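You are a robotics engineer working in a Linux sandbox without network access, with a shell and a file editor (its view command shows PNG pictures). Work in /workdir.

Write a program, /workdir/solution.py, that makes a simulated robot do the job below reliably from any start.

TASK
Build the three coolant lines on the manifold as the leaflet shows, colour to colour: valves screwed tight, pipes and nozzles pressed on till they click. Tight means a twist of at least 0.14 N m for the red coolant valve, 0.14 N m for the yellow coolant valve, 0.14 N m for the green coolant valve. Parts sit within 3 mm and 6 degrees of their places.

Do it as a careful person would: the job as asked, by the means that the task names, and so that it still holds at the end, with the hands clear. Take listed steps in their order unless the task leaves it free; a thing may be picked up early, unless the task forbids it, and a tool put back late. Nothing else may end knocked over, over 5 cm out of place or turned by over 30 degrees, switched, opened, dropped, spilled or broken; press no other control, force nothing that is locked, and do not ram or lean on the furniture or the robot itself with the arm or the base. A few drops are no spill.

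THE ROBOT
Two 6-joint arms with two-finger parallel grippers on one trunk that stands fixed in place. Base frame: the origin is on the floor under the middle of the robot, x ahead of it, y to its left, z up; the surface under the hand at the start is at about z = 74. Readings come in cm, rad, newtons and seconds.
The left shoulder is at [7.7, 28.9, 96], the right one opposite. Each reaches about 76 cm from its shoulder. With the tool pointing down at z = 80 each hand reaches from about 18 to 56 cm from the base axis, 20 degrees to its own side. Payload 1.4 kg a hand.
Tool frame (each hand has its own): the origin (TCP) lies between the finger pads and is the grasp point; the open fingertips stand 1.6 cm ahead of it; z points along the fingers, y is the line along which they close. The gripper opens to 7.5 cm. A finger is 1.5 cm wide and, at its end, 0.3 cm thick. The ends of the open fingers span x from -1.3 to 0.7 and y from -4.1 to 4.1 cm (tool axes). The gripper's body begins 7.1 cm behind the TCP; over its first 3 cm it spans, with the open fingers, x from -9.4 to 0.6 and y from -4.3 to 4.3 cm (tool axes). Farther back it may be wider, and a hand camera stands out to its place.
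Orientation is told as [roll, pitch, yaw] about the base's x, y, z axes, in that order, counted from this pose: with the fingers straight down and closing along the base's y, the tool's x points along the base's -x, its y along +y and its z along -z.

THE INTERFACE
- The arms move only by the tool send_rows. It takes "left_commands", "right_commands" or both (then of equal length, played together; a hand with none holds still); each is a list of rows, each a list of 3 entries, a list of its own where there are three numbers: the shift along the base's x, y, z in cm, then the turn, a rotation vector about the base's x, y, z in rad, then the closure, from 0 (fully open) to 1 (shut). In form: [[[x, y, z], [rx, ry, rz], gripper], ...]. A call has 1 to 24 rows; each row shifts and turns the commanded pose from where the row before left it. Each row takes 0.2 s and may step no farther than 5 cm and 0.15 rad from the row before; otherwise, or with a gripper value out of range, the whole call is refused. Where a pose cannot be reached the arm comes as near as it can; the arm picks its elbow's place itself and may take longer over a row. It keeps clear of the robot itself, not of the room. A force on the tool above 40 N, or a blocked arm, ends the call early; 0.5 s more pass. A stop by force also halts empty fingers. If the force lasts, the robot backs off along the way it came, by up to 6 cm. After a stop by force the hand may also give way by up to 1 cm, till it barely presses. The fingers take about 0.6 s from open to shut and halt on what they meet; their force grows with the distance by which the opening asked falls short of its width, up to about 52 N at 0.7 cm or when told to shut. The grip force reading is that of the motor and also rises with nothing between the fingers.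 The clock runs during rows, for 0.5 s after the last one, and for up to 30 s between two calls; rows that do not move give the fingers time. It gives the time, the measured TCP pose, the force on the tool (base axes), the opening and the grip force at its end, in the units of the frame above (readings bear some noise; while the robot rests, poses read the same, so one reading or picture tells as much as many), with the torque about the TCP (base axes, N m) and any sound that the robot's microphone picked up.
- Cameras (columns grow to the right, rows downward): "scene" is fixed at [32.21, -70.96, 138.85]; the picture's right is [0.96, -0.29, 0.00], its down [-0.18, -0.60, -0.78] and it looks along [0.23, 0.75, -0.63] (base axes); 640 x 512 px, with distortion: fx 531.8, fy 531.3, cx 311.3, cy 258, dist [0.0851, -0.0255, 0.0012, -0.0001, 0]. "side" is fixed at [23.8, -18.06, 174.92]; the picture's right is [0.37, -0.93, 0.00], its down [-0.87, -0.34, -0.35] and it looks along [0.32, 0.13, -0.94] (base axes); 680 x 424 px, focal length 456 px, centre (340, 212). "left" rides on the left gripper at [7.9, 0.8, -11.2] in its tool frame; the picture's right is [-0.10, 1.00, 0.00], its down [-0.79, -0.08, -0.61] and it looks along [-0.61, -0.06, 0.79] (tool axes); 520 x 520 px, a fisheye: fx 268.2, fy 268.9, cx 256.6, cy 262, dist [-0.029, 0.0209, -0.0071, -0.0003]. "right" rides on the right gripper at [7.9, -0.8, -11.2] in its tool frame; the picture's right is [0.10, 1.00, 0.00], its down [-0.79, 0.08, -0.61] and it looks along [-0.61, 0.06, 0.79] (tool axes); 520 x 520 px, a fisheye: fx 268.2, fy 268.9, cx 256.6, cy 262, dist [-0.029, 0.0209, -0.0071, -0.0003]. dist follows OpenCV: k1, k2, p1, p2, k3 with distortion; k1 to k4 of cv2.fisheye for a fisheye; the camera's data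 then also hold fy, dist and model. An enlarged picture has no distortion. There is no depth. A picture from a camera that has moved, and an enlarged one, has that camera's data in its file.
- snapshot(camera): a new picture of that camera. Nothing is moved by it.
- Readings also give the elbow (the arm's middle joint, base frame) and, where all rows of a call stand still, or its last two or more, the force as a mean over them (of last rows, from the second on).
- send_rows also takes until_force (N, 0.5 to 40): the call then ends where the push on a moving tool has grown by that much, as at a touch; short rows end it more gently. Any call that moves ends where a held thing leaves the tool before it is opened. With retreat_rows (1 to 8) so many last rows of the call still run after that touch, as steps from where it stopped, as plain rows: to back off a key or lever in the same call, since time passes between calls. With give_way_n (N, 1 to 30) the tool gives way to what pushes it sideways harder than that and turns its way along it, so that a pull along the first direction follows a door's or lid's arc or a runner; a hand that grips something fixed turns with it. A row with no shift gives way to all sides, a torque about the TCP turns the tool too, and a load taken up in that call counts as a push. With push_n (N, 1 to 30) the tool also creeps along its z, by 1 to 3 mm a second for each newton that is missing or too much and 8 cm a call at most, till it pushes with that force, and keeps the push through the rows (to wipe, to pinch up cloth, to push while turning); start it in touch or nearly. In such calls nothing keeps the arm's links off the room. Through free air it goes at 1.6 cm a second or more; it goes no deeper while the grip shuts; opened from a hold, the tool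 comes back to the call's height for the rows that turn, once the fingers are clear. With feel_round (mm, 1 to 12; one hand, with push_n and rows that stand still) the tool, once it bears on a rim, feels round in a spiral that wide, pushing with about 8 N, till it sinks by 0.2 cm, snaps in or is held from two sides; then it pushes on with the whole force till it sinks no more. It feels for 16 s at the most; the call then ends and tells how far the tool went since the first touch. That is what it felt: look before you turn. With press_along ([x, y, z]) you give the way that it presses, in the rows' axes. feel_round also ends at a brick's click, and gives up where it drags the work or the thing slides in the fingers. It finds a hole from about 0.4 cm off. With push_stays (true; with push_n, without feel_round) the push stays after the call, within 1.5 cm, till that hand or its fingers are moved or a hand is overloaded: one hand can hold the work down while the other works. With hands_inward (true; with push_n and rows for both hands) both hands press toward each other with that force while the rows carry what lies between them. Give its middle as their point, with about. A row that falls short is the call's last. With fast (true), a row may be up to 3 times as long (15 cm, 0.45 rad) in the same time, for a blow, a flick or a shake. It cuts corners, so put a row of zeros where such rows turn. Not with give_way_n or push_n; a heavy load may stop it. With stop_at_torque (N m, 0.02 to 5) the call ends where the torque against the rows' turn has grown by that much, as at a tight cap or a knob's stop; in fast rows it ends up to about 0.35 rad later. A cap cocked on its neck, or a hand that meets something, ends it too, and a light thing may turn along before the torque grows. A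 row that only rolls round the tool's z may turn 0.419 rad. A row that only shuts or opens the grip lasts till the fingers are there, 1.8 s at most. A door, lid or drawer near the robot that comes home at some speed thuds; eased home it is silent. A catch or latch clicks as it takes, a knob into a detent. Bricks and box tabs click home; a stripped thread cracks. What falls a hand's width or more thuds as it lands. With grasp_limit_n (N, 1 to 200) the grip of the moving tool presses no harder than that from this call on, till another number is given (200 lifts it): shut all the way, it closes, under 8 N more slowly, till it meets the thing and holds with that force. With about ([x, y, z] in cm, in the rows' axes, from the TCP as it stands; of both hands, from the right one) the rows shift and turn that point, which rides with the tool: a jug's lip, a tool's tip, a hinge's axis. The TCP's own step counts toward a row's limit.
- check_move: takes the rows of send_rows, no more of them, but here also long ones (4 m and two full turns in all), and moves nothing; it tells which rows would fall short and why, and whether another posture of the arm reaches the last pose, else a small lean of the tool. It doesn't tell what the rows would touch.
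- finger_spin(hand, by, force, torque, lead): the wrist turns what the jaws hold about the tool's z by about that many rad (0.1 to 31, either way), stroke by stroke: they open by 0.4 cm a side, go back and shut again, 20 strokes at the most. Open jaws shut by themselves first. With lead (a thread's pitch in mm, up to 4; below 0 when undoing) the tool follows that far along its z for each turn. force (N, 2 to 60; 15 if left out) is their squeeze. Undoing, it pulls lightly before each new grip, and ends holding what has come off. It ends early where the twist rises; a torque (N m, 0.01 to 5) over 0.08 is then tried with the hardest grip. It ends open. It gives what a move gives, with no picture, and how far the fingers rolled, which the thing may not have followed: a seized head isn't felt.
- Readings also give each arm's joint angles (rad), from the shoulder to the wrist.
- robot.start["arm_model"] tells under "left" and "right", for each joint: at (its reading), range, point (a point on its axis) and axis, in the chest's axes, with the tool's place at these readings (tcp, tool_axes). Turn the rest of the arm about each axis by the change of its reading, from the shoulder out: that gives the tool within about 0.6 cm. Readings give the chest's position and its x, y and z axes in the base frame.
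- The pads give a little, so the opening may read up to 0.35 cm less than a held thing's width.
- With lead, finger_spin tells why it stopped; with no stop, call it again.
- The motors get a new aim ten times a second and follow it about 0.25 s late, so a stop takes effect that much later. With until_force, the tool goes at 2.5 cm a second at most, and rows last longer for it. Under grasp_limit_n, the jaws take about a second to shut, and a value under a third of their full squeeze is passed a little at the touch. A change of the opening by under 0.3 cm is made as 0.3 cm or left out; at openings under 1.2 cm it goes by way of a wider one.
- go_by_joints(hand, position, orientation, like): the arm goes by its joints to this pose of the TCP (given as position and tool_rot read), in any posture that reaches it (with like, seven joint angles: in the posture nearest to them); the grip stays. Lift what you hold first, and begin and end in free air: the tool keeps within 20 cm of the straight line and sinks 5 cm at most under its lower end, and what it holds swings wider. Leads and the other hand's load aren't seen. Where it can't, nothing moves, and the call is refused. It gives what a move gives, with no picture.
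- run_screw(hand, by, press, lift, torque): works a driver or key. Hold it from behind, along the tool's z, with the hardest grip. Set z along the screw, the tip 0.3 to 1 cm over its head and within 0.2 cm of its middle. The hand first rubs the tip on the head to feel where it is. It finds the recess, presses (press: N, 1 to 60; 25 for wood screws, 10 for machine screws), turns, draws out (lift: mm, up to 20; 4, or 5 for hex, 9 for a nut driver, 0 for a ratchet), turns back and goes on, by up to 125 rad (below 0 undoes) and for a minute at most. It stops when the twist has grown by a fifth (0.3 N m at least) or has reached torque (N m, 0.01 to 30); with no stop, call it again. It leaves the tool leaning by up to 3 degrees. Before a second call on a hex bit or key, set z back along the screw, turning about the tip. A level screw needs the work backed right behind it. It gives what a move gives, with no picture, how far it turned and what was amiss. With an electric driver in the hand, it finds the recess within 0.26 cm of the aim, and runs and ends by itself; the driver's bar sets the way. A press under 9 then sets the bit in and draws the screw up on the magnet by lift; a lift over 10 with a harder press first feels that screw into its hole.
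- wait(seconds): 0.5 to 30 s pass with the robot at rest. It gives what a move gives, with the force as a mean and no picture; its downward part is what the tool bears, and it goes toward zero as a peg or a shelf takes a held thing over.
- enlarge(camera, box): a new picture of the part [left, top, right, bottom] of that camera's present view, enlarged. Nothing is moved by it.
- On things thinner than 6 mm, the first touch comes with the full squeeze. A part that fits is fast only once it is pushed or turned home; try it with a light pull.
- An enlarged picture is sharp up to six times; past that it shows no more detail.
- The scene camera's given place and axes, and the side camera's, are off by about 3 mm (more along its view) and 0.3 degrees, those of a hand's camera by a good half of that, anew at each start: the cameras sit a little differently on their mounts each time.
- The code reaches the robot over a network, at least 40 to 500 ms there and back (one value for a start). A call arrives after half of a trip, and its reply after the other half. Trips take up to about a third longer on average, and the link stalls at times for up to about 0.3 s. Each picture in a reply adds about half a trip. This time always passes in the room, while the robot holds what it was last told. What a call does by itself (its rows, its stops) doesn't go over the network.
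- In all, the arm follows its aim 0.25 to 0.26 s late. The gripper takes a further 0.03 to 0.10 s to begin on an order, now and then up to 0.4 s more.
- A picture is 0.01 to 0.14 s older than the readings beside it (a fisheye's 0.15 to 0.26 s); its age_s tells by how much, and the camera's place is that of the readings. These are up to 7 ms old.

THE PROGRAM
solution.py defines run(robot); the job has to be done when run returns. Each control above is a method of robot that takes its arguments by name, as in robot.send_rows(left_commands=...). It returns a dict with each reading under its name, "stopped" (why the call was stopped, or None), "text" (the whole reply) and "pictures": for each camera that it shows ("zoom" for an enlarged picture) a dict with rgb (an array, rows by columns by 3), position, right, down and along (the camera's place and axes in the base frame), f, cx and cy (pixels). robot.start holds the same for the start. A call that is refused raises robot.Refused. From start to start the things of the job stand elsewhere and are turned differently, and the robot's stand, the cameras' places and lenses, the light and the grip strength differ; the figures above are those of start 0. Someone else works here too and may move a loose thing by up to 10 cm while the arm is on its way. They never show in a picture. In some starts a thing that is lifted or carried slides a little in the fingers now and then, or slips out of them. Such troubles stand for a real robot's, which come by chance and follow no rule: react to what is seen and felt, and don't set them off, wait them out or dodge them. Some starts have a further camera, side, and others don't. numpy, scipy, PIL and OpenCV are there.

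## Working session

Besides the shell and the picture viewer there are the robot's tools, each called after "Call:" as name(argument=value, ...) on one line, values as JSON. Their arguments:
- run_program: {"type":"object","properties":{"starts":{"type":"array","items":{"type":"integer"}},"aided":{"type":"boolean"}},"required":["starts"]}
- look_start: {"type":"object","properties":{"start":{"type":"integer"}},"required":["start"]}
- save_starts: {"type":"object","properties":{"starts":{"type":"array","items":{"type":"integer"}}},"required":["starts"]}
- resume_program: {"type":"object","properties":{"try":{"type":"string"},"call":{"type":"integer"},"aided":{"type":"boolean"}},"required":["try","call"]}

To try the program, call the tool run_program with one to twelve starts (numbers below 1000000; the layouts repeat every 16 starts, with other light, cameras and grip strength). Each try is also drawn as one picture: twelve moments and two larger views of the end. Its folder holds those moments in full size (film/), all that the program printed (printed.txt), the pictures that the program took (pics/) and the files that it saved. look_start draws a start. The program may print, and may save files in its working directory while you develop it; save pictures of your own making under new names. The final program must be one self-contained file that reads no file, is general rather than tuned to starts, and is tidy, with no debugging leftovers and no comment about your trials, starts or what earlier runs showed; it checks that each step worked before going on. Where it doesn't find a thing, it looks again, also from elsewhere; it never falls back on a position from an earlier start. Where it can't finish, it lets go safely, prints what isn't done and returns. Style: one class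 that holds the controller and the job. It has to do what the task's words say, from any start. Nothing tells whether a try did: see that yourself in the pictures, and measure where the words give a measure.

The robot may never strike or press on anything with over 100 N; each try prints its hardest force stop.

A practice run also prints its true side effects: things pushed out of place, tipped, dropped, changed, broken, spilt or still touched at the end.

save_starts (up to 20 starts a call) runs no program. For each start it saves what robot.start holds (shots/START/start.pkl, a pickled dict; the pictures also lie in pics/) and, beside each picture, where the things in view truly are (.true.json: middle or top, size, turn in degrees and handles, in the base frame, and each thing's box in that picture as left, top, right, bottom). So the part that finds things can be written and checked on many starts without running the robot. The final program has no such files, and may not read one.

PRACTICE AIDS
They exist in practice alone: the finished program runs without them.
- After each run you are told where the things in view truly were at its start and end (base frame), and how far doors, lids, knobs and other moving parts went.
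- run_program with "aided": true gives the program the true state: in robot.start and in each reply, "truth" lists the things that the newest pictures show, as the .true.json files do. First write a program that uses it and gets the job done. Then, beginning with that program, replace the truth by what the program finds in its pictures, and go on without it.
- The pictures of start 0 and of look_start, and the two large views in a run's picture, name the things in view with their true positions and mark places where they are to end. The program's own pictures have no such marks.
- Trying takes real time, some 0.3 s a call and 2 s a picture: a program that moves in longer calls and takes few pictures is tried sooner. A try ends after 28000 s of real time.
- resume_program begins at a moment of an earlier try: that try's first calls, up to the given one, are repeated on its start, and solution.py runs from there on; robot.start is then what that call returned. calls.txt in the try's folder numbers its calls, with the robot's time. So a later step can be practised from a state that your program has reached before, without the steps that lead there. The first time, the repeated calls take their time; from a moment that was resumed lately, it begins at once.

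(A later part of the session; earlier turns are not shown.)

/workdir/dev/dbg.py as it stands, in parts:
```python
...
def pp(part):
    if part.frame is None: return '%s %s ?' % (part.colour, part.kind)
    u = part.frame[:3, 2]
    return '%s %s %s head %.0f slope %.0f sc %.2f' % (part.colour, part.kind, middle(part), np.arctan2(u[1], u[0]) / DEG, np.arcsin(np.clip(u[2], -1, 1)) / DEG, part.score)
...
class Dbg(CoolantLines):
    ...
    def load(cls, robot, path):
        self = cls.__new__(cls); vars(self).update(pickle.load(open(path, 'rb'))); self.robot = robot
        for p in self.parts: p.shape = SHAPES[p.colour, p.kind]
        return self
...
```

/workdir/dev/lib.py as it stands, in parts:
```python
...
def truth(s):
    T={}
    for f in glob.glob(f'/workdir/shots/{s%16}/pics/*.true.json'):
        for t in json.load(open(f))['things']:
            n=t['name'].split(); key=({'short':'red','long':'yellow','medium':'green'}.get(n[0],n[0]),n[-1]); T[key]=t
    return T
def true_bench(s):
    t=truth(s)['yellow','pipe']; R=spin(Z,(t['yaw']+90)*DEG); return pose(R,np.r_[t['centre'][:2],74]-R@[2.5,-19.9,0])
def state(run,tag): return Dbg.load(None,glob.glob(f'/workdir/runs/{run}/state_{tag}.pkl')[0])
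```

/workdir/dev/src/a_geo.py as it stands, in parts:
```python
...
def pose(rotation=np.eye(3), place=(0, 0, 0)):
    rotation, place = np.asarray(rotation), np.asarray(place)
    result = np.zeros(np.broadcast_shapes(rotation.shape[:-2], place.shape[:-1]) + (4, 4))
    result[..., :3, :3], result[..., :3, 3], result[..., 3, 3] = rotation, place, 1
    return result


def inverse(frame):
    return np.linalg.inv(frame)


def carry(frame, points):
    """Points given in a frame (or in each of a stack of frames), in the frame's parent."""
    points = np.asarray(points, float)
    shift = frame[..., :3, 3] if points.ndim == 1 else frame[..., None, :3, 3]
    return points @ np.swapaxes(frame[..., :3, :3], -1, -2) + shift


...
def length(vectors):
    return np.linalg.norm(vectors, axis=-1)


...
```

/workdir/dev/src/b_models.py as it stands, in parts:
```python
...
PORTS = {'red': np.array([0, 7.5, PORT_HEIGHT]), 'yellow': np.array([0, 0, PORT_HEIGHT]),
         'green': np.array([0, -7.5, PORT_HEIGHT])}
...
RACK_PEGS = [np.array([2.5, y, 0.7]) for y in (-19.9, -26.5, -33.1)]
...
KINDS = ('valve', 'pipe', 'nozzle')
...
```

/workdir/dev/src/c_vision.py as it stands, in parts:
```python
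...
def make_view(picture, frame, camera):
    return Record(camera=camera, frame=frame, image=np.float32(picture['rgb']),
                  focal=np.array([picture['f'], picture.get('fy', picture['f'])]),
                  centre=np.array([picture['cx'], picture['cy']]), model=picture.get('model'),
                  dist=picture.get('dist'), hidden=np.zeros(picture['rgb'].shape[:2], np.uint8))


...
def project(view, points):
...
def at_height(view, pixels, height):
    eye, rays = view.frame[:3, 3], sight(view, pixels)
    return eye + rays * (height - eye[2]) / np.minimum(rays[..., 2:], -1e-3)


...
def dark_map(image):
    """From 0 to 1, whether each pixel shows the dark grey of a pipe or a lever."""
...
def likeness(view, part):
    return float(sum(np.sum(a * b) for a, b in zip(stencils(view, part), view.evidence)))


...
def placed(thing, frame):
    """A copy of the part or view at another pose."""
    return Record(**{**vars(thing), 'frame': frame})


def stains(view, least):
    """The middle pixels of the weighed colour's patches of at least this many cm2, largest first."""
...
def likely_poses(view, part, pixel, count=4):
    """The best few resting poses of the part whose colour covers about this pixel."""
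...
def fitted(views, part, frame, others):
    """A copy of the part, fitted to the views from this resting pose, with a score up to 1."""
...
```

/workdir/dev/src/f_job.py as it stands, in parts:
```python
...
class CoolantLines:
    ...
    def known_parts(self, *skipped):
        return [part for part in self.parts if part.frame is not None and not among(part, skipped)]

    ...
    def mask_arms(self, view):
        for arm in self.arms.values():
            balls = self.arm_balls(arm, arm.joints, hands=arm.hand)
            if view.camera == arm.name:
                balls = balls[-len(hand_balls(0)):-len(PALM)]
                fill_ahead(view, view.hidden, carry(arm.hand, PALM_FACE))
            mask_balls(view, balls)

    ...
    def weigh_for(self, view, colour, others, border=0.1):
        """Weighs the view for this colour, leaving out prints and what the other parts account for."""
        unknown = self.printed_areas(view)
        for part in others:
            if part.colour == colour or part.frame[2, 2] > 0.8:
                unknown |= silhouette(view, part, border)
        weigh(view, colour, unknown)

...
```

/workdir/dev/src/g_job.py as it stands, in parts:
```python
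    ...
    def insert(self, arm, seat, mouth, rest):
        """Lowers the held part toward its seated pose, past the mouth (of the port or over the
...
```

```bash
cd /workdir; cat dev/dbg.py dev/lib.py dev/t9.py dev/x1.py dev/t10.py dev/ed.py dev/mo.py
```

```text
import pickle, time, traceback, os
np.set_printoptions(precision=2, suppress=True, linewidth=200)
LOG = open('log.txt', 'w')
NOW = [0]
def log(*a):
    print('%6.1f' % NOW[0], *a, file=LOG, flush=True)
SHOT = [0]
def shot(view, job, tag, bodies=None):
    im = np.ascontiguousarray(np.uint8(view.image[:, :, ::-1]))
    edge = cv2.dilate(view.hidden, np.ones((3, 3))) > view.hidden
    im[edge] = (255, 0, 255)
    parts = job.known_parts()
    for P, _, _ in outlines_in(view, [FIXED] + parts, parts):
        if len(P):
            for u in project(view, P): cv2.circle(im, tuple(int(x) for x in np.rint(u)), 0, (255, 255, 0), -1)
    SHOT[0] += 1
    cv2.imwrite('v%03d_%s_%s.jpg' % (SHOT[0], view.camera, tag), im, [1, 88])
def tw(t): return np.r_[t[:3], t[3:] / DEG]
def pp(part):
    if part.frame is None: return '%s %s ?' % (part.colour, part.kind)
    u = part.frame[:3, 2]
    return '%s %s %s head %.0f slope %.0f sc %.2f' % (part.colour, part.kind, middle(part), np.arctan2(u[1], u[0]) / DEG, np.arcsin(np.clip(u[2], -1, 1)) / DEG, part.score)
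class Spy:
    def __init__(s, robot): s.r = robot; s.start = robot.start; s.Refused = robot.Refused; s.n = 0
    def __getattr__(s, k):
        f = getattr(s.r, k)
        def g(**kw):
            r = f(**kw); s.n += 1
            NOW[0] = r.get('time_s', NOW[0])
            extra = [l for l in r['text'].split('\n') if l and not l.startswith(('left_', 'right_', 'time_s', 'chest', 'right joints', 'left joints', 'stops so far'))]
            if k not in ('snapshot', 'enlarge') and (r.get('stopped') or extra): log('  call', s.n, k, 'STOP' if r.get('stopped') else '', r.get('stopped') or '', extra)
            return r
        return g
class Dbg(CoolantLines):
    def measure(self, arm, views, *a, **k):
        before = arm.hand; r = super().measure(arm, views, *a, **k)
        log('measure', arm.name, [v.camera for v in views], r[0], 'fix', FIXED.found, round(FIXED.share, 2), 'hand', tw(twist_between(before, r[1])), [(b.colour, b.kind, b.found, round(b.share, 2)) for b in (a[0] if a else k.get('bodies', ()))])
        for v in views: shot(v, self, 'm')
        return r
    def recognise(self, views, colour, *a, **k):
        t = time.process_time(); old = [p.frame for p in self.parts]; r = super().recognise(views, colour, *a, **k)
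        log('recognise', [v.camera for v in views], colour, a[0], [pp(p) for p, o in zip(self.parts, old) if p.frame is not o], '%.1fs' % (time.process_time() - t))
        for view in views: shot(view, self, colour)
        return r
    def search_pegs(self, *a):
        super().search_pegs(*a); log('pegs', [pp(p) for p in self.parts if p.kind == 'pipe'])
    def check_place(self, arm, part):
        r = super().check_place(arm, part); log('check_place', r, pp(part)); return r
    def settle(self, arm, goal, *a, **k):
        n = self.robot.n; r = super().settle(arm, goal, *a, **k); log('settle', r, self.robot.n - n, tw(twist_between(arm.hand, goal))); return r
    def measure_grip(self, arm, *a, **k):
        r = super().measure_grip(arm, *a, **k); g = arm.grip
        log('grip', r, 'open', arm.opening, 'foot', g[:3, 3], 'slant %.1f skew %.1f' % (np.arctan2(-g[0, 2], -g[2, 2]) / DEG, np.arcsin(g[1, 2]) / DEG), 'foot at', arm.held.frame[:3, 3], 'tilt', arm.held.frame[:2, 2] / DEG); return r
    def route(self, arm, goal):
        t = time.process_time(); r = super().route(arm, goal)
        if r is None or time.process_time() - t > 1: log('route', arm.name, r and len(r), '%.1fs' % (time.process_time() - t), self.arm_room(arm, np.array([arm.joints, goal])))
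        return r
    def save(self, tag):
        d = {k: v for k, v in vars(self).items() if k != 'robot'}
        d['lenses'] = {k: Record(**{**vars(v), 'image': None}) for k, v in self.lenses.items()}
        d['parts'] = self.parts; shapes = [p.shape for p in self.parts]
        for p in self.parts: p.shape = None
        pickle.dump(d, open('state_%s.pkl' % tag, 'wb')); log('SAVED', tag, 'at call', self.robot.n)
        for p, s in zip(self.parts, shapes): p.shape = s
    @classmethod
    def load(cls, robot, path):
        self = cls.__new__(cls); vars(self).update(pickle.load(open(path, 'rb'))); self.robot = robot
        for p in self.parts: p.shape = SHAPES[p.colour, p.kind]
        return self
def guarded(f):
    def run(robot):
        try: f(Spy(robot))
        except Exception: log(traceback.format_exc()); print(traceback.format_exc()[-150:])
    return run
def pl(plan, part):
    if not plan: return None
    g = inverse(plan.hand) @ part.frame
    return '%s cost %.1f open %.1f w %.1f foot %s slant %.0f lean %.0f q %s' % (plan.arm.name, plan.cost, plan.opening, plan.width, g[:3, 3], np.arctan2(-g[0, 2], -g[2, 2]) / DEG, np.arccos(-plan.hand[2, 2]) / DEG, np.rint(joints_for(plan.arm, plan.hand) / DEG))
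import glob,pickle,json,sys,time,os
os.makedirs('/tmp/w',exist_ok=True); open('/tmp/w/all.py','w').write(''.join(open(f).read() for f in sorted(glob.glob('/workdir/dev/src/*.py')))); exec(compile(open('/tmp/w/all.py').read(),'/tmp/w/all.py','exec'))
os.makedirs('/tmp/w',exist_ok=True); _cwd=os.getcwd(); os.chdir('/tmp/w'); exec(compile(open('/workdir/dev/dbg.py').read(),'dbg','exec')); LOG=sys.stdout
def truth(s):
    T={}
    for f in glob.glob(f'/workdir/shots/{s%16}/pics/*.true.json'):
        for t in json.load(open(f))['things']:
            n=t['name'].split(); key=({'short':'red','long':'yellow','medium':'green'}.get(n[0],n[0]),n[-1]); T[key]=t
    return T
def true_bench(s):
    t=truth(s)['yellow','pipe']; R=spin(Z,(t['yaw']+90)*DEG); return pose(R,np.r_[t['centre'][:2],74]-R@[2.5,-19.9,0])
def state(run,tag): return Dbg.load(None,glob.glob(f'/workdir/runs/{run}/state_{tag}.pkl')[0])
from lib import *
for d in sorted(glob.glob(f'/workdir/runs/{sys.argv[1]}_start*')):
    s=int(d.split('start')[1]); job=state(d.split('/')[-1],'survey'); T=truth(s); B=inverse(true_bench(s)); o=[]
    for p in job.parts:
        if p.frame is None: o.append('?'); continue
        e=middle(p)-carry(B,T[p.colour,p.kind]['centre']); o.append('%.1f/%+.1f/%.2f'%(length(e[:2]),e[2],p.score))
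    print(s,*o,[len(a.errors.joints) for a in job.arms.values()],job.leaflet[:2,3])
@guarded
def run(robot):
    job = Dbg(robot); ok = job.prepare(); ok = job.survey(job.parts)
    for p in job.parts: log(pp(p))
    for a in job.arms.values(): job.park(a)
    job.save('survey'); print(ok)
from lib import *
for d in sorted(glob.glob(f'/workdir/runs/{sys.argv[1]}_start*')):
    s=int(d.split('start')[1]); job=state(d.split('/')[-1],'survey'); print('start',s)
    for kind in KINDS:
        for p in [p for p in job.parts if p.kind==kind]:
            t=time.time(); mc={n:job.mounting_costs(a,p) for n,a in job.arms.items()}; t1=time.time()
            plan=job.plan_mounting_pick(p,job.arms.values(),mc)
            print('  ',pp(p)[:-8],'|',[(len(m),round(float(min(m.values(),default=9)),1)) for m in mc.values()],pl(plan,p) and pl(plan,p).split(' q ')[0], '%.1f %.1f'%(t1-t,time.time()-t1))
            p.frame=pose(place=job.seat(p)); p.mounted=True
def sub(f,a,b,n=1):
    p='/workdir/dev/'+(f if '/' in f or f in('dbg.py',) else 'src/'+f); s=open(p).read()
    assert s.count(a)>=1,('missing',f,a[:60])
    assert n==0 or s.count(a)==n,('count',s.count(a),f,a[:60])
    open(p,'w').write(s.replace(a,b))
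def between(f,a,b,new):
    p='/workdir/dev/src/'+f; s=open(p).read(); i=s.index(a); j=s.index(b,i+1) if b else len(s)
    open(p,'w').write(s[:i]+new+s[j:])
import sys,cv2,numpy as np,glob
# mo.py cols width files... -> dev/a.png
cols,w=int(sys.argv[1]),int(sys.argv[2]); ims=[]
for f in sys.argv[3:]:
    im=cv2.imread(f); k=w/im.shape[1]; im=cv2.resize(im,None,fx=k,fy=k,interpolation=cv2.INTER_AREA if k<1 else cv2.INTER_LINEAR)[:,:w]
    cv2.putText(im,f.split('/')[-2][-10:]+'/'+f.split('/')[-1][:-4] if '/' in f else f[:-4],(3,14),0,.45,(0,255,255),1); ims.append(im)
rows=[]
for i in range(0,len(ims),cols):
    r=ims[i:i+cols]; h=max(x.shape[0] for x in r)
    r=[cv2.copyMakeBorder(x,0,h-x.shape[0],0,w-x.shape[1],0) for x in r]; r+=[0*r[0]]*(cols-len(r)); rows.append(np.hstack(r))
cv2.imwrite('/workdir/dev/a.png',np.vstack(rows))
```

```bash
cd /workdir; python3 dev/t9.py 023 2>&1 | tail -30; ls runs/023_start3 | head -80; cat runs/023_start3/log.txt | tail -40
```

```text
0 0.3/+0.2/0.90 0.4/+0.1/0.81 0.4/+0.3/0.84 0.1/+0.2/0.87 0.0/+0.1/0.75 0.1/+0.1/0.82 0.1/+0.2/0.91 0.1/-0.1/0.79 0.0/-0.1/0.93 [3, 3] [ 17.75 -12.25]
1 0.4/+0.0/0.86 0.4/+0.0/0.73 0.4/-0.1/0.85 0.1/+0.1/0.85 0.1/+0.0/0.71 0.1/+0.0/0.72 0.1/-0.1/0.89 0.1/+0.0/0.70 0.0/-0.0/0.91 [3, 3] [20.75 -2.  ]
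2 0.3/+0.0/0.80 0.5/+0.1/0.63 0.3/-0.0/0.90 0.3/+0.1/0.73 0.0/+0.0/0.76 0.1/+0.0/0.77 0.7/+0.7/0.67 0.0/-0.0/0.81 0.1/-0.0/0.88 [3, 3] [18.5  7.5]
3 0.3/+0.0/0.87 0.3/+0.4/0.76 0.3/+0.4/0.91 ? 0.0/-0.0/0.74 0.1/-0.0/0.84 0.9/-0.6/0.66 0.1/+0.0/0.72 0.1/-0.0/0.92 [9, 3] [18.   -0.25]
4 0.3/+0.0/0.90 0.4/+0.1/0.72 0.4/-0.0/0.90 27.3/+4.0/0.61 ? 0.1/+0.0/0.82 0.0/+0.2/0.93 0.1/+0.1/0.66 0.0/-0.0/0.91 [8, 6] [19.25 -8.5 ]
5 0.4/-0.0/0.72 0.4/-0.0/0.73 0.4/+0.0/0.87 0.0/+0.0/0.67 0.1/+0.1/0.73 0.0/+0.0/0.85 1.3/+0.6/0.74 0.1/-0.0/0.57 0.1/-0.0/0.91 [3, 3] [19.5 -8.5]
6 0.3/+0.1/0.80 0.2/-0.4/0.65 0.4/+0.2/0.94 0.0/+0.3/0.82 0.1/-0.0/0.75 0.1/+0.0/0.84 0.1/+0.3/0.86 0.1/+0.1/0.68 0.1/+0.0/0.93 [3, 3] [17.5 -4.5]
7 0.2/-0.3/0.66 0.4/+0.2/0.75 0.4/+0.1/0.92 0.1/-0.0/0.82 0.1/+0.0/0.77 0.1/+0.0/0.79 0.1/+0.1/0.93 0.1/+0.1/0.85 0.1/+0.1/0.91 [3, 3] [16.75 -1.5 ]
calls.txt
film
film.png
log.txt
pics
printed.txt
solution.py
state_survey.pkl
v001_side_red.jpg
v002_scene_red.jpg
v003_side_red.jpg
v004_scene_red.jpg
v005_side_red.jpg
v006_scene_red.jpg
v007_side_yellow.jpg
v008_scene_yellow.jpg
v009_side_yellow.jpg
v010_scene_yellow.jpg
v011_side_green.jpg
v012_scene_green.jpg
v013_side_green.jpg
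v014_scene_green.jpg
v015_right_m.jpg
v016_right_m.jpg
v017_right_m.jpg
v018_left_m.jpg
v019_left_m.jpg
v020_left_m.jpg
v021_side_red.jpg
v022_scene_red.jpg
v023_right_m.jpg
v024_right_m.jpg
v025_right_red.jpg
v026_side_red.jpg
v027_scene_red.jpg
v028_right_m.jpg
v029_right_m.jpg
v030_right_red.jpg
v031_side_red.jpg
v032_scene_red.jpg
v033_right_m.jpg
v034_right_m.jpg
v035_right_red.jpg
v036_side_red.jpg
v037_scene_red.jpg
v038_left_m.jpg
v039_left_red.jpg
v040_side_red.jpg
v041_scene_red.jpg
v042_right_m.jpg
v043_right_red.jpg
v044_side_red.jpg
v045_scene_red.jpg
v046_right_m.jpg
  51.0 measure right ['right'] True fix 194.0 0.78 hand [-0.17 -0.11  0.07 -0.07 -0.37 -0.03] []
  57.4 measure left ['left'] True fix 222.0 0.88 hand [ 0.25  0.77 -0.82  1.93  1.27 -0.18] []
  62.4 measure left ['left'] True fix 144.0 0.63 hand [-0.65 -0.15 -0.48  0.07  0.7  -0.65] []
  67.5 measure left ['left'] True fix 195.0 0.77 hand [-0.09 -0.09  0.1  -0.23  0.14 -0.53] []
  71.2 pegs ['red pipe ?', 'yellow pipe [  2.47 -19.94   7.05] head -160 slope 90 sc 0.74', 'green pipe [  2.47 -26.56   6.07] head -157 slope 90 sc 0.84']
  71.2 recognise ['side', 'scene'] red [-11.9  -29.89   1.5 ] [] 1.0s
  71.2 pegs ['red pipe ?', 'yellow pipe [  2.47 -19.94   7.05] head -160 slope 90 sc 0.74', 'green pipe [  2.47 -26.56   6.07] head -157 slope 90 sc 0.84']
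  83.2 measure right ['right'] True fix 204.0 0.82 hand [-0.12  0.04 -0.23 -0.11  0.13  0.18] []
  83.2 pegs ['red pipe ?', 'yellow pipe [  2.47 -19.94   7.05] head -160 slope 90 sc 0.74', 'green pipe [  2.47 -26.56   6.07] head -157 slope 90 sc 0.84']
  88.0 measure right ['right'] True fix 77.0 0.86 hand [ 0.05  0.17 -0.05  0.44 -0.09 -0.08] []
  88.0 pegs ['red pipe ?', 'yellow pipe [  2.47 -19.94   7.05] head -160 slope 90 sc 0.74', 'green pipe [  2.47 -26.56   6.07] head -157 slope 90 sc 0.84']
  88.0 recognise ['right', 'side', 'scene'] red [-11.69 -29.6    1.5 ] [] 1.6s
  95.6 measure right ['right'] True fix 96.0 0.9 hand [-0.01 -0.09  0.01 -0.37 -0.1  -0.26] []
  95.6 pegs ['red pipe ?', 'yellow pipe [  2.47 -19.94   7.05] head -160 slope 90 sc 0.74', 'green pipe [  2.47 -26.56   6.07] head -157 slope 90 sc 0.84']
 100.9 measure right ['right'] False fix 28.0 1.0 hand [-0.03  0.03 -0.02  0.05  0.08  0.1 ] []
 100.9 pegs ['red pipe ?', 'yellow pipe [  2.47 -19.94   7.05] head -160 slope 90 sc 0.74', 'green pipe [  2.47 -26.56   6.07] head -157 slope 90 sc 0.84']
 100.9 recognise ['right', 'side', 'scene'] red [-11.84 -29.61   1.5 ] [] 2.0s
 109.7 measure right ['right'] True fix 162.0 0.66 hand [-0.09  0.03  0.04 -0.44 -0.29  0.02] []
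 109.7 pegs ['red pipe ?', 'yellow pipe [  2.47 -19.94   7.05] head -160 slope 90 sc 0.74', 'green pipe [  2.47 -26.56   6.07] head -157 slope 90 sc 0.84']
 116.4 measure right ['right'] True fix 85.0 0.91 hand [ 0.05 -0.11 -0.15  0.64  0.41 -0.09] []
 116.4 pegs ['red pipe ?', 'yellow pipe [  2.47 -19.94   7.05] head -160 slope 90 sc 0.74', 'green pipe [  2.47 -26.56   6.07] head -157 slope 90 sc 0.84']
 116.4 recognise ['right', 'side', 'scene'] red [-11.48 -29.62   1.5 ] [] 2.6s
 127.5 measure left ['left'] False fix 0.0 0.0 hand [0. 0. 0. 0. 0. 0.] []
 127.5 pegs ['red pipe ?', 'yellow pipe [  2.47 -19.94   7.05] head -160 slope 90 sc 0.74', 'green pipe [  2.47 -26.56   6.07] head -157 slope 90 sc 0.84']
 127.5 recognise ['left', 'side', 'scene'] red [-19.35  39.18   1.5 ] ['red nozzle [-18.9   38.88   0.33] head -140 slope -12 sc 0.66'] 6.2s
 142.3 measure right ['right'] False fix 16.0 0.64 hand [-0.01 -0.01 -0.08  0.26 -0.02 -0.08] []
 142.3 pegs ['red pipe ?', 'yellow pipe [  2.47 -19.94   7.05] head -160 slope 90 sc 0.74', 'green pipe [  2.47 -26.56   6.07] head -157 slope 90 sc 0.84']
 142.3 recognise ['right', 'side', 'scene'] red [-12.29 -29.62   1.5 ] [] 2.1s
 158.0 measure right ['right'] True fix 258.0 0.9 hand [-0.01  0.01  0.06 -0.01 -0.02  0.08] []
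 158.0 pegs ['red pipe ?', 'yellow pipe [  2.47 -19.94   7.05] head -160 slope 90 sc 0.74', 'green pipe [  2.47 -26.56   6.07] head -157 slope 90 sc 0.84']
 158.0 red valve [ 0.82 14.64  1.25] head 176 slope 1 sc 0.87
 158.0 yellow valve [ 7.58 26.99  1.6 ] head -85 slope -0 sc 0.76
 158.0 green valve [28.38 28.08  1.58] head -130 slope 1 sc 0.91
 158.0 red pipe ?
 158.0 yellow pipe [  2.47 -19.94   7.05] head -160 slope 90 sc 0.74
 158.0 green pipe [  2.47 -26.56   6.07] head -157 slope 90 sc 0.84
 158.0 red nozzle [-18.9   38.88   0.33] head -140 slope -12 sc 0.66
 158.0 yellow nozzle [-14.13  26.55   1.12] head -170 slope -9 sc 0.72
 158.0 green nozzle [10.27 -7.76  1.38] head 137 slope 4 sc 0.92
 167.1 SAVED survey at call 113
```

```bash
cd /workdir/runs/023_start3; python3 /workdir/dev/mo.py 3 520 v021_side_red.jpg v022_scene_red.jpg v025_right_red.jpg v030_right_red.jpg v035_right_red.jpg v039_left_red.jpg; grep -n "pegs\|recog" ../023_start4/log.txt | cut -c1-220 | head -30; python3 - <<'E'
import sys; sys.path.insert(0,'/workdir/dev')
from lib import *
for s in (3,4):
    B=inverse(true_bench(s))
    for k,t in truth(s).items():
        if k[1] in KINDS: print(s,k,carry(B,t['centre']),t.get('size'),t.get('yaw'))
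E
```

```text
1:   7.6 pegs ['red pipe [  2.56 -19.97   5.16] head -80 slope 90 sc 0.61', 'yellow pipe ?', 'green pipe [  2.55 -26.58   6.11] head -157 slope 90 sc 0.82']
2:   7.6 recognise ['side', 'scene'] red [21.63 25.55  1.5 ] ['red valve [21.59 25.51  1.21] head -73 slope 1 sc 0.90'] 3.7s
3:   7.6 recognise ['side', 'scene'] red [14.08  4.98  1.5 ] ['red nozzle [13.99  5.68  1.09] head 95 slope -14 sc 0.93'] 1.2s
4:   7.6 recognise ['side', 'scene'] yellow [ -6.01 -12.7    1.5 ] ['yellow valve [ -5.94 -12.77   1.25] head 74 slope 2 sc 0.72'] 4.0s
5:   7.6 recognise ['side', 'scene'] yellow [6.09 1.64 1.5 ] ['yellow nozzle [5.66 1.5  1.19] head 178 slope -11 sc 0.66'] 2.7s
6:   7.6 recognise ['side', 'scene'] green [ 4.54 44.45  1.5 ] ['green valve [ 4.54 44.44  1.17] head -59 slope 1 sc 0.90'] 2.7s
7:   7.6 recognise ['side', 'scene'] green [-6.04  1.07  1.5 ] ['green nozzle [-6.17  0.83  1.38] head -119 slope 6 sc 0.91'] 1.7s
8:   7.6 pegs ['red pipe [  2.56 -19.97   5.16] head -80 slope 90 sc 0.61', 'yellow pipe ?', 'green pipe [  2.55 -26.58   6.11] head -157 slope 90 sc 0.82']
15:  72.6 pegs ['red pipe [  2.56 -19.97   5.16] head -80 slope 90 sc 0.61', 'yellow pipe ?', 'green pipe [  2.55 -26.58   6.11] head -157 slope 90 sc 0.82']
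16:  72.6 pegs ['red pipe [  2.56 -19.97   5.16] head -80 slope 90 sc 0.61', 'yellow pipe ?', 'green pipe [  2.55 -26.58   6.11] head -157 slope 90 sc 0.82']
18:  81.9 pegs ['red pipe [  2.56 -19.97   5.16] head -80 slope 90 sc 0.61', 'yellow pipe ?', 'green pipe [  2.55 -26.58   6.11] head -157 slope 90 sc 0.82']
20:  87.2 pegs ['red pipe [  2.56 -19.97   5.16] head -80 slope 90 sc 0.61', 'yellow pipe ?', 'green pipe [  2.55 -26.58   6.11] head -157 slope 90 sc 0.82']
22:  97.3 pegs ['red pipe [  2.56 -19.97   5.16] head -80 slope 90 sc 0.61', 'yellow pipe ?', 'green pipe [  2.55 -26.58   6.11] head -157 slope 90 sc 0.82']
24: 107.6 pegs ['red pipe [  2.56 -19.97   5.16] head -80 slope 90 sc 0.61', 'yellow pipe ?', 'green pipe [  2.55 -26.58   6.11] head -157 slope 90 sc 0.82']
26: 118.5 pegs ['red pipe [  2.56 -19.97   5.16] head -80 slope 90 sc 0.61', 'yellow pipe ?', 'green pipe [  2.55 -26.58   6.11] head -157 slope 90 sc 0.82']
28: 126.0 pegs ['red pipe [  2.56 -19.97   5.16] head -80 slope 90 sc 0.61', 'yellow pipe ?', 'green pipe [  2.55 -26.58   6.11] head -157 slope 90 sc 0.82']
30: 132.4 pegs ['red pipe [  2.56 -19.97   5.16] head -80 slope 90 sc 0.61', 'yellow pipe ?', 'green pipe [  2.55 -26.58   6.11] head -157 slope 90 sc 0.82']
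32: 141.4 pegs ['red pipe [  2.56 -19.97   5.16] head -80 slope 90 sc 0.61', 'yellow pipe ?', 'green pipe [  2.55 -26.58   6.11] head -157 slope 90 sc 0.82']
34: 148.5 pegs ['red pipe [  2.56 -19.97   5.16] head -80 slope 90 sc 0.61', 'yellow pipe ?', 'green pipe [  2.55 -26.58   6.11] head -157 slope 90 sc 0.82']
3 ('red', 'valve') [ 0.8  14.32  1.2 ] [2.4, 3.4, 5.6] -139.0
3 ('red', 'pipe') [-10.58 -33.12   1.2 ] [2.4, 2.4, 8.7] -112.0
3 ('red', 'nozzle') [-18.08  38.58   0.9 ] [2.4, 2.4, 5.0] 111.0
3 ('yellow', 'valve') [ 7.87 27.05  1.2 ] [2.4, 3.4, 5.6] -40.0
3 ('yellow', 'pipe') [  2.5 -19.9   7.1] [2.4, 2.4, 12.7] -135.0
3 ('yellow', 'nozzle') [-14.19  26.63   1.1 ] [2.4, 2.4, 3.4] 145.0
3 ('green', 'valve') [28.66 27.9   1.2 ] [2.4, 3.4, 5.6] -85.0
3 ('green', 'pipe') [  2.43 -26.48   6.1 ] [2.4, 2.4, 10.7] -135.0
3 ('green', 'nozzle') [10.21 -7.81  1.4 ] [3.0, 3.0, 3.8] -88.0
4 ('red', 'valve') [21.9 25.6  1.2] [2.4, 3.4, 5.6] 18.0
4 ('red', 'pipe') [ -5.  -46.2   1.2] [2.4, 2.4, 8.7] 107.0
4 ('red', 'nozzle') [14.   5.7  0.9] [2.4, 2.4, 5.0] 94.0
4 ('yellow', 'valve') [ -6.3 -12.7   1.2] [2.4, 3.4, 5.6] 163.0
4 ('yellow', 'pipe') [  2.5 -19.9   7.1] [2.4, 2.4, 12.7] -90.0
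4 ('yellow', 'nozzle') [5.6 1.5 1.1] [2.4, 2.4, 3.4] 177.0
4 ('green', 'valve') [ 4.9 44.6  1.2] [2.4, 3.4, 5.6] 31.0
4 ('green', 'pipe') [  2.5 -26.5   6.1] [2.4, 2.4, 10.7] -90.0
4 ('green', 'nozzle') [-6.2  0.8  1.4] [3.0, 3.0, 3.8] 62.0
```

View /workdir/dev/a.png

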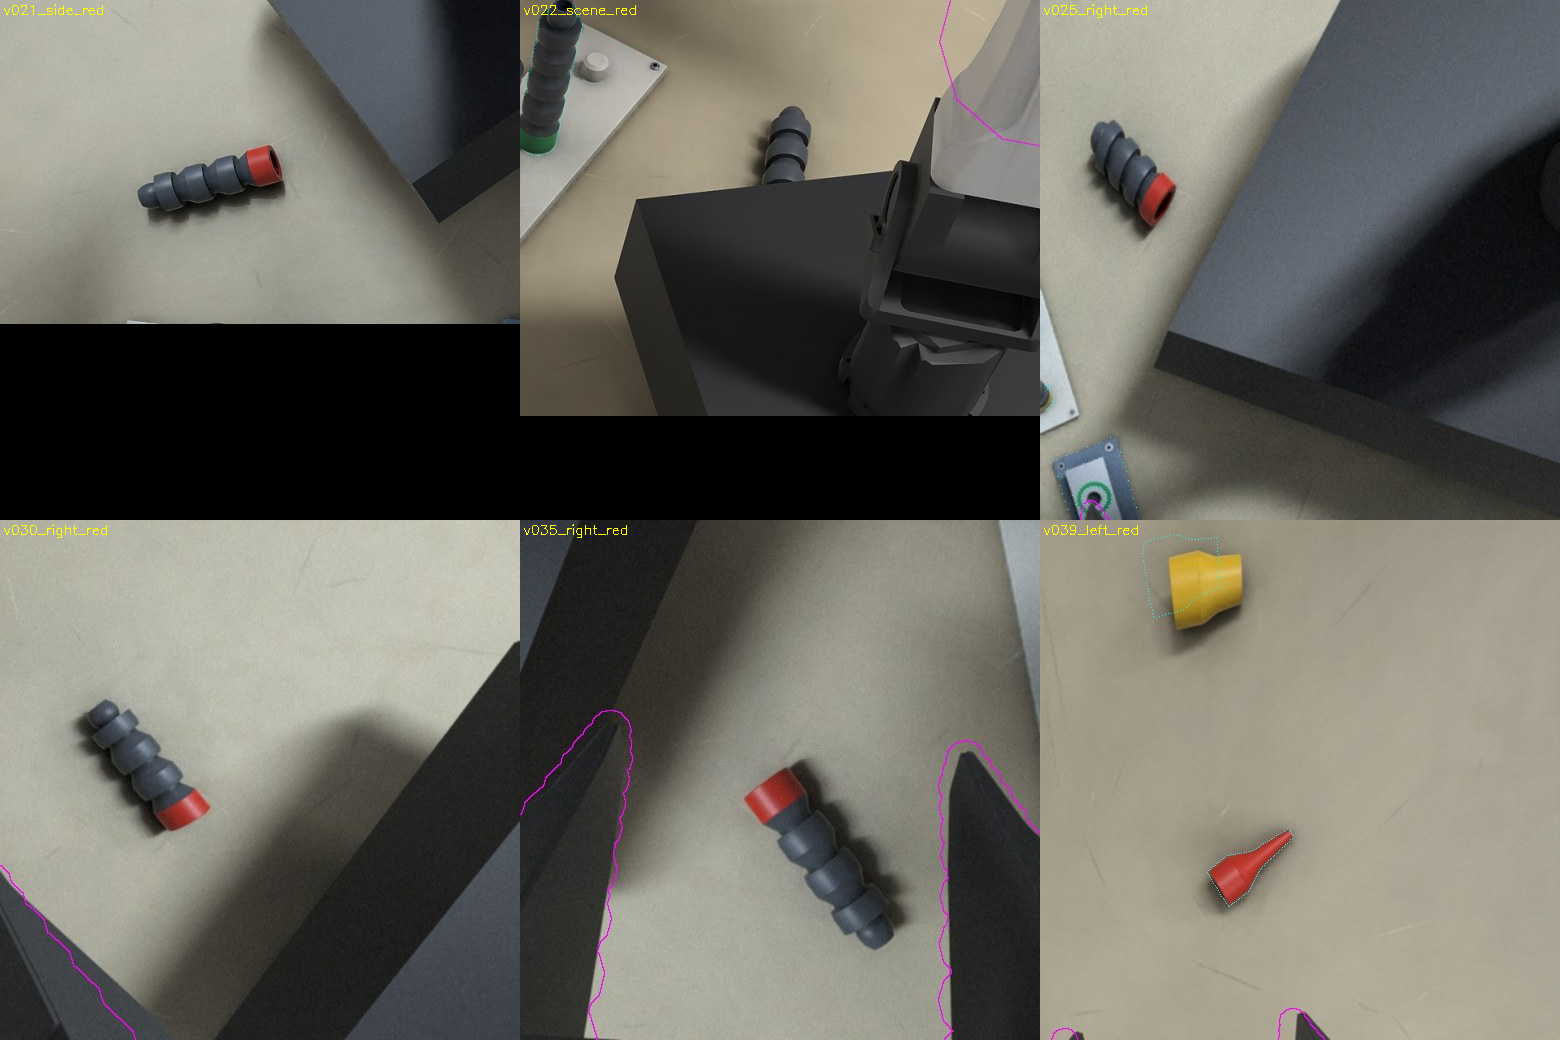

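```bash
cd /workdir/runs/023_start3; ls pics | head -50 | tr '\n' ' '; cat pics/$(ls pics | grep zoom.json | head -1); python3 - <<'E'
import sys,glob; sys.path.insert(0,'/workdir/dev')
from lib import *
out=[]
for f in ['v021_side_red','v025_right_red','v030_right_red','v035_right_red']:
    im=np.float32(cv2.imread('/workdir/runs/023_start3/'+f+'.jpg')[:,:,::-1])
    print(f,np.median(im.reshape(-1,3),0),np.percentile(im.reshape(-1,3),75,0))
    d=dark_map(im); cv2.imwrite('/tmp/w/'+f+'.png',np.uint8(255*d)[:,:,None].repeat(3,2)); out.append('/tmp/w/'+f+'.png')
os.system('python3 /workdir/dev/mo.py 4 390 '+' '.join(out))
E
```

```text
000_left.json 000_left.png 000_right.json 000_right.png 000_scene.json 000_scene.png 000_side.json 000_side.png 001_side.json 001_side.png 002_scene.json 002_scene.png 006_side.json 006_side.png 007_scene.json 007_scene.png 008_zoom.json 008_zoom.png 009_zoom.json 009_zoom.png 010_side.json 010_side.png 011_zoom.json 011_zoom.png 012_zoom.json 012_zoom.png 013_zoom.json 013_zoom.png 014_zoom.json 014_zoom.png 015_zoom.json 015_zoom.png 017_zoom.json 017_zoom.png 018_zoom.json 018_zoom.png 019_zoom.json 019_zoom.png 020_zoom.json 020_zoom.png 021_zoom.json 021_zoom.png 022_zoom.json 022_zoom.png 024_zoom.json 024_zoom.png 025_zoom.json 025_zoom.png 026_zoom.json 026_zoom.png {"position": [65.17, -45.68, 183.21], "right": [0.6203, 0.7844, 0.0], "down": [0.7563, -0.598, -0.2654], "along": [-0.2082, 0.1646, -0.9641], "f": 1693.0, "cx": 534.6, "cy": 231.2, "age_s": 0.079}v021_side_red [149. 148. 137.] [170. 170. 157.]
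v025_right_red [ 87.  93. 100.] [146. 145. 135.]
v030_right_red [162. 161. 149.] [185. 186. 172.]
v035_right_red [117. 112. 104.] [152. 151. 140.]
```

View /workdir/dev/a.png

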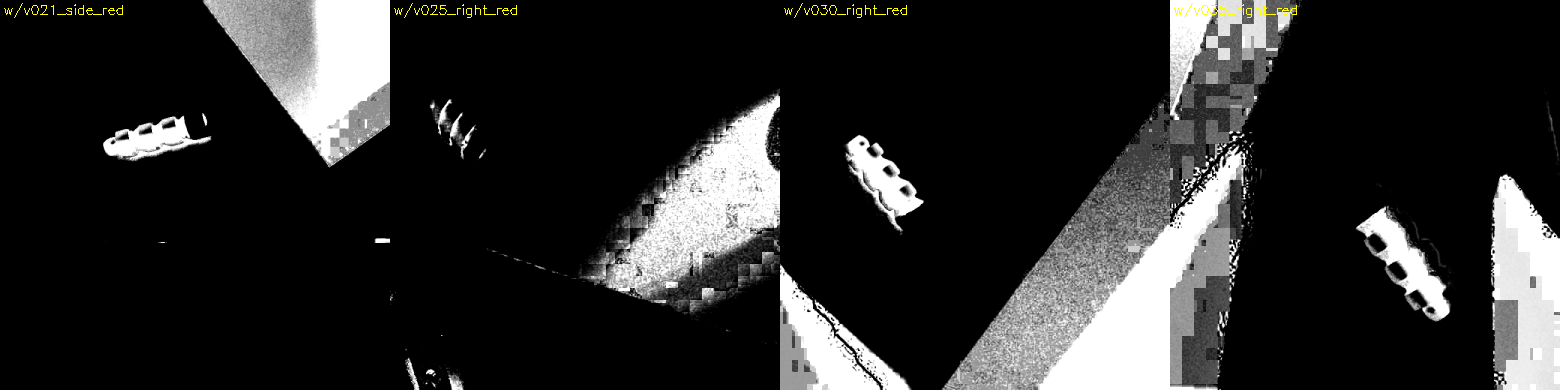

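```bash
cd /workdir; cat >> dev/lib.py <<'E'
def picfile(run,name):
    d=json.load(open(f'/workdir/runs/{run}/pics/{name}.json')); d['rgb']=cv2.imread(f'/workdir/runs/{run}/pics/{name}.png')[:,:,::-1].copy(); return d
def fixed_view(job,run,name):
    d=picfile(run,name); cam=min(job.fixed_cameras,key=lambda c: length(carry(job.bench,job.lenses[c].frame[:3,3])-d['position']))
    return make_view(d,job.lenses[cam].frame,cam)
E
grep -n "enlarge\|snapshot" runs/023_start3/calls.txt | sed -n 1,30p | cut -c1-120; cd dev; cat > t12.py <<'E'
from lib import *
run='023_start3'; job=state(run,'survey')
names=sorted(os.path.basename(f)[:-5] for f in glob.glob(f'/workdir/runs/{run}/pics/*zoom.json'))
pt=np.array([-11.9,-29.9,1.5])
for n in names[:30]:
    v=fixed_view(job,run,n); u=project(v,pt); print(n,v.camera,np.rint(u),v.image.shape)
E
python3 t12.py | head -24
```

```text
1:1 0.1 s snapshot
2:2 0.4 s snapshot
5:5 8.6 s snapshot
6:6 8.9 s snapshot
7:7 9.2 s enlarge
8:8 9.4 s enlarge
9:9 10.2 s snapshot
10:10 10.4 s enlarge
11:11 10.6 s enlarge
12:12 13.0 s enlarge
13:13 13.2 s enlarge
14:14 18.0 s enlarge
15:15 18.3 s enlarge
16:16 20.9 s enlarge
17:17 21.2 s enlarge
18:18 22.4 s enlarge
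19:19 22.7 s enlarge
20:20 26.0 s enlarge
21:21 26.2 s enlarge
22:22 27.7 s enlarge
23:23 28.0 s enlarge
24:24 32.6 s enlarge
25:25 32.9 s enlarge
26:26 34.6 s snapshot
27:27 34.9 s enlarge
28:28 35.1 s enlarge
30:30 42.0 s snapshot
33:33 48.9 s snapshot
35:35 51.1 s snapshot
38:38 57.5 s snapshot
008_zoom side [-63.  -0.] (424, 680, 3)
009_zoom scene [780.  23.] (512, 640, 3)
011_zoom side [358.  22.] (424, 680, 3)
012_zoom scene [581. 395.] (512, 640, 3)
013_zoom side [-519. -136.] (424, 680, 3)
014_zoom scene [1101. -258.] (512, 640, 3)
015_zoom side [-1071.   160.] (424, 680, 3)
017_zoom scene [1021. -847.] (512, 640, 3)
018_zoom side [341. 214.] (424, 680, 3)
019_zoom scene [322. 255.] (512, 640, 3)
020_zoom side [-754. -291.] (424, 680, 3)
021_zoom scene [1422. -392.] (512, 640, 3)
022_zoom side [-817.  133.] (424, 680, 3)
024_zoom scene [ 944. -642.] (512, 640, 3)
025_zoom side [-667. -691.] (424, 680, 3)
026_zoom scene [1793. -145.] (512, 640, 3)
027_zoom side [ -11. -259.] (424, 680, 3)
029_zoom scene [969. 179.] (512, 640, 3)
031_zoom scene [581. 395.] (512, 640, 3)
032_zoom side [358.  22.] (424, 680, 3)
054_zoom side [358.  22.] (424, 680, 3)
055_zoom scene [581. 395.] (512, 640, 3)
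056_zoom side [341. 214.] (424, 680, 3)
058_zoom scene [322. 255.] (512, 640, 3)
```

```bash
cd /workdir/dev; cat > t12.py <<'E'
from lib import *
run='023_start3'; job=state(run,'survey'); job.robot=None
pt=np.array([-11.9,-29.9,1.5])
views=[fixed_view(job,run,n) for n in ('018_zoom','019_zoom')]
part=job.part('red','pipe'); others=job.known_parts()
for v in views: job.mask_arms(v); job.weigh_for(v,'red',others)
for v in views:
    for px in stains(v,0.5):
        print(v.camera,at_height(v,px,1.5))
        for fr in likely_poses(v,part,px):
            t=fitted(views,part,fr,others); print(pp(placed(Record(**vars(part)),fr)),'->',pp(t),[round(likeness(w,t),2) for w in views],t.share)
run='023_start4'; job=state(run,'survey')
views=[fixed_view(job,run,n) for n in ('011_zoom','012_zoom')]
for p in job.parts: p.frame=None
for c in PORTS:
    part=job.part(c,'pipe')
    for v in views: job.weigh_for(v,c,[])
    for peg in RACK_PEGS:
        t=fitted(views,part,pose(place=peg),[]); print(c,peg[1],round(t.score,2),[round(likeness(w,t),2) for w in views],round(t.share,2))
E
python3 t12.py
```

```text
side [-11.81 -29.75   1.5 ]
red pipe [-10.41 -33.12   1.2 ] head -70 slope 0 sc 0.00 -> red pipe [-10.43 -33.06   1.48] head -68 slope -2 sc 0.47 [0.66, -0.32] 0.4654255319148936
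red pipe [ -9.54 -32.99   2.05] head -50 slope 16 sc 0.00 -> red pipe [ -9.74 -32.98   1.97] head -58 slope 8 sc 0.34 [0.54, -0.34] 0.1728395061728395
red pipe [-10.32 -32.14   2.05] head -90 slope -16 sc 0.00 -> red pipe [-10.27 -32.57   1.88] head -85 slope -18 sc 0.25 [0.37, -0.27] 0.23142857142857143
red -19.9 0.6 [0.61, 0.57] 0.56
red -26.5 0.62 [0.65, 0.51] 0.54
red -33.1 -0.16 [-0.23, -0.23] 0.16
yellow -19.9 0.68 [0.68, 0.64] 0.71
yellow -26.5 0.55 [0.5, 0.6] 0.44
yellow -33.1 -0.22 [-0.32, -0.26] 0.09
green -19.9 0.67 [0.72, 0.44] 0.57
green -26.5 0.82 [0.78, 0.83] 0.75
green -33.1 -0.19 [-0.25, -0.35] 0.1
```

```bash
cd /workdir/dev; cat > t12.py <<'E'
from lib import *
out=[]
for run in ('023_start4','023_start1','023_start5'):
    job=state(run,'survey')
    for n in ('011_zoom','012_zoom'):
        if not os.path.exists(f'/workdir/runs/{run}/pics/{n}.json'): continue
        v=fixed_view(job,run,n); job.weigh_for(v,'yellow',[])
        e=np.dstack([v.evidence[1],v.evidence[0],v.evidence[0]])*127+128
        f=f'/tmp/w/{run[-6:]}{n}'; cv2.imwrite(f+'a.png',v.image[:,:,::-1]); cv2.imwrite(f+'b.png',e); out+=[f+'a.png',f+'b.png']
os.system('python3 /workdir/dev/mo.py 4 390 '+' '.join(out))
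E
python3 t12.py
```

```text
[ WARN:0@0.665] global loadsave.cpp:1063 imwrite_ Unsupported depth image for selected encoder is fallbacked to CV_8U.
```

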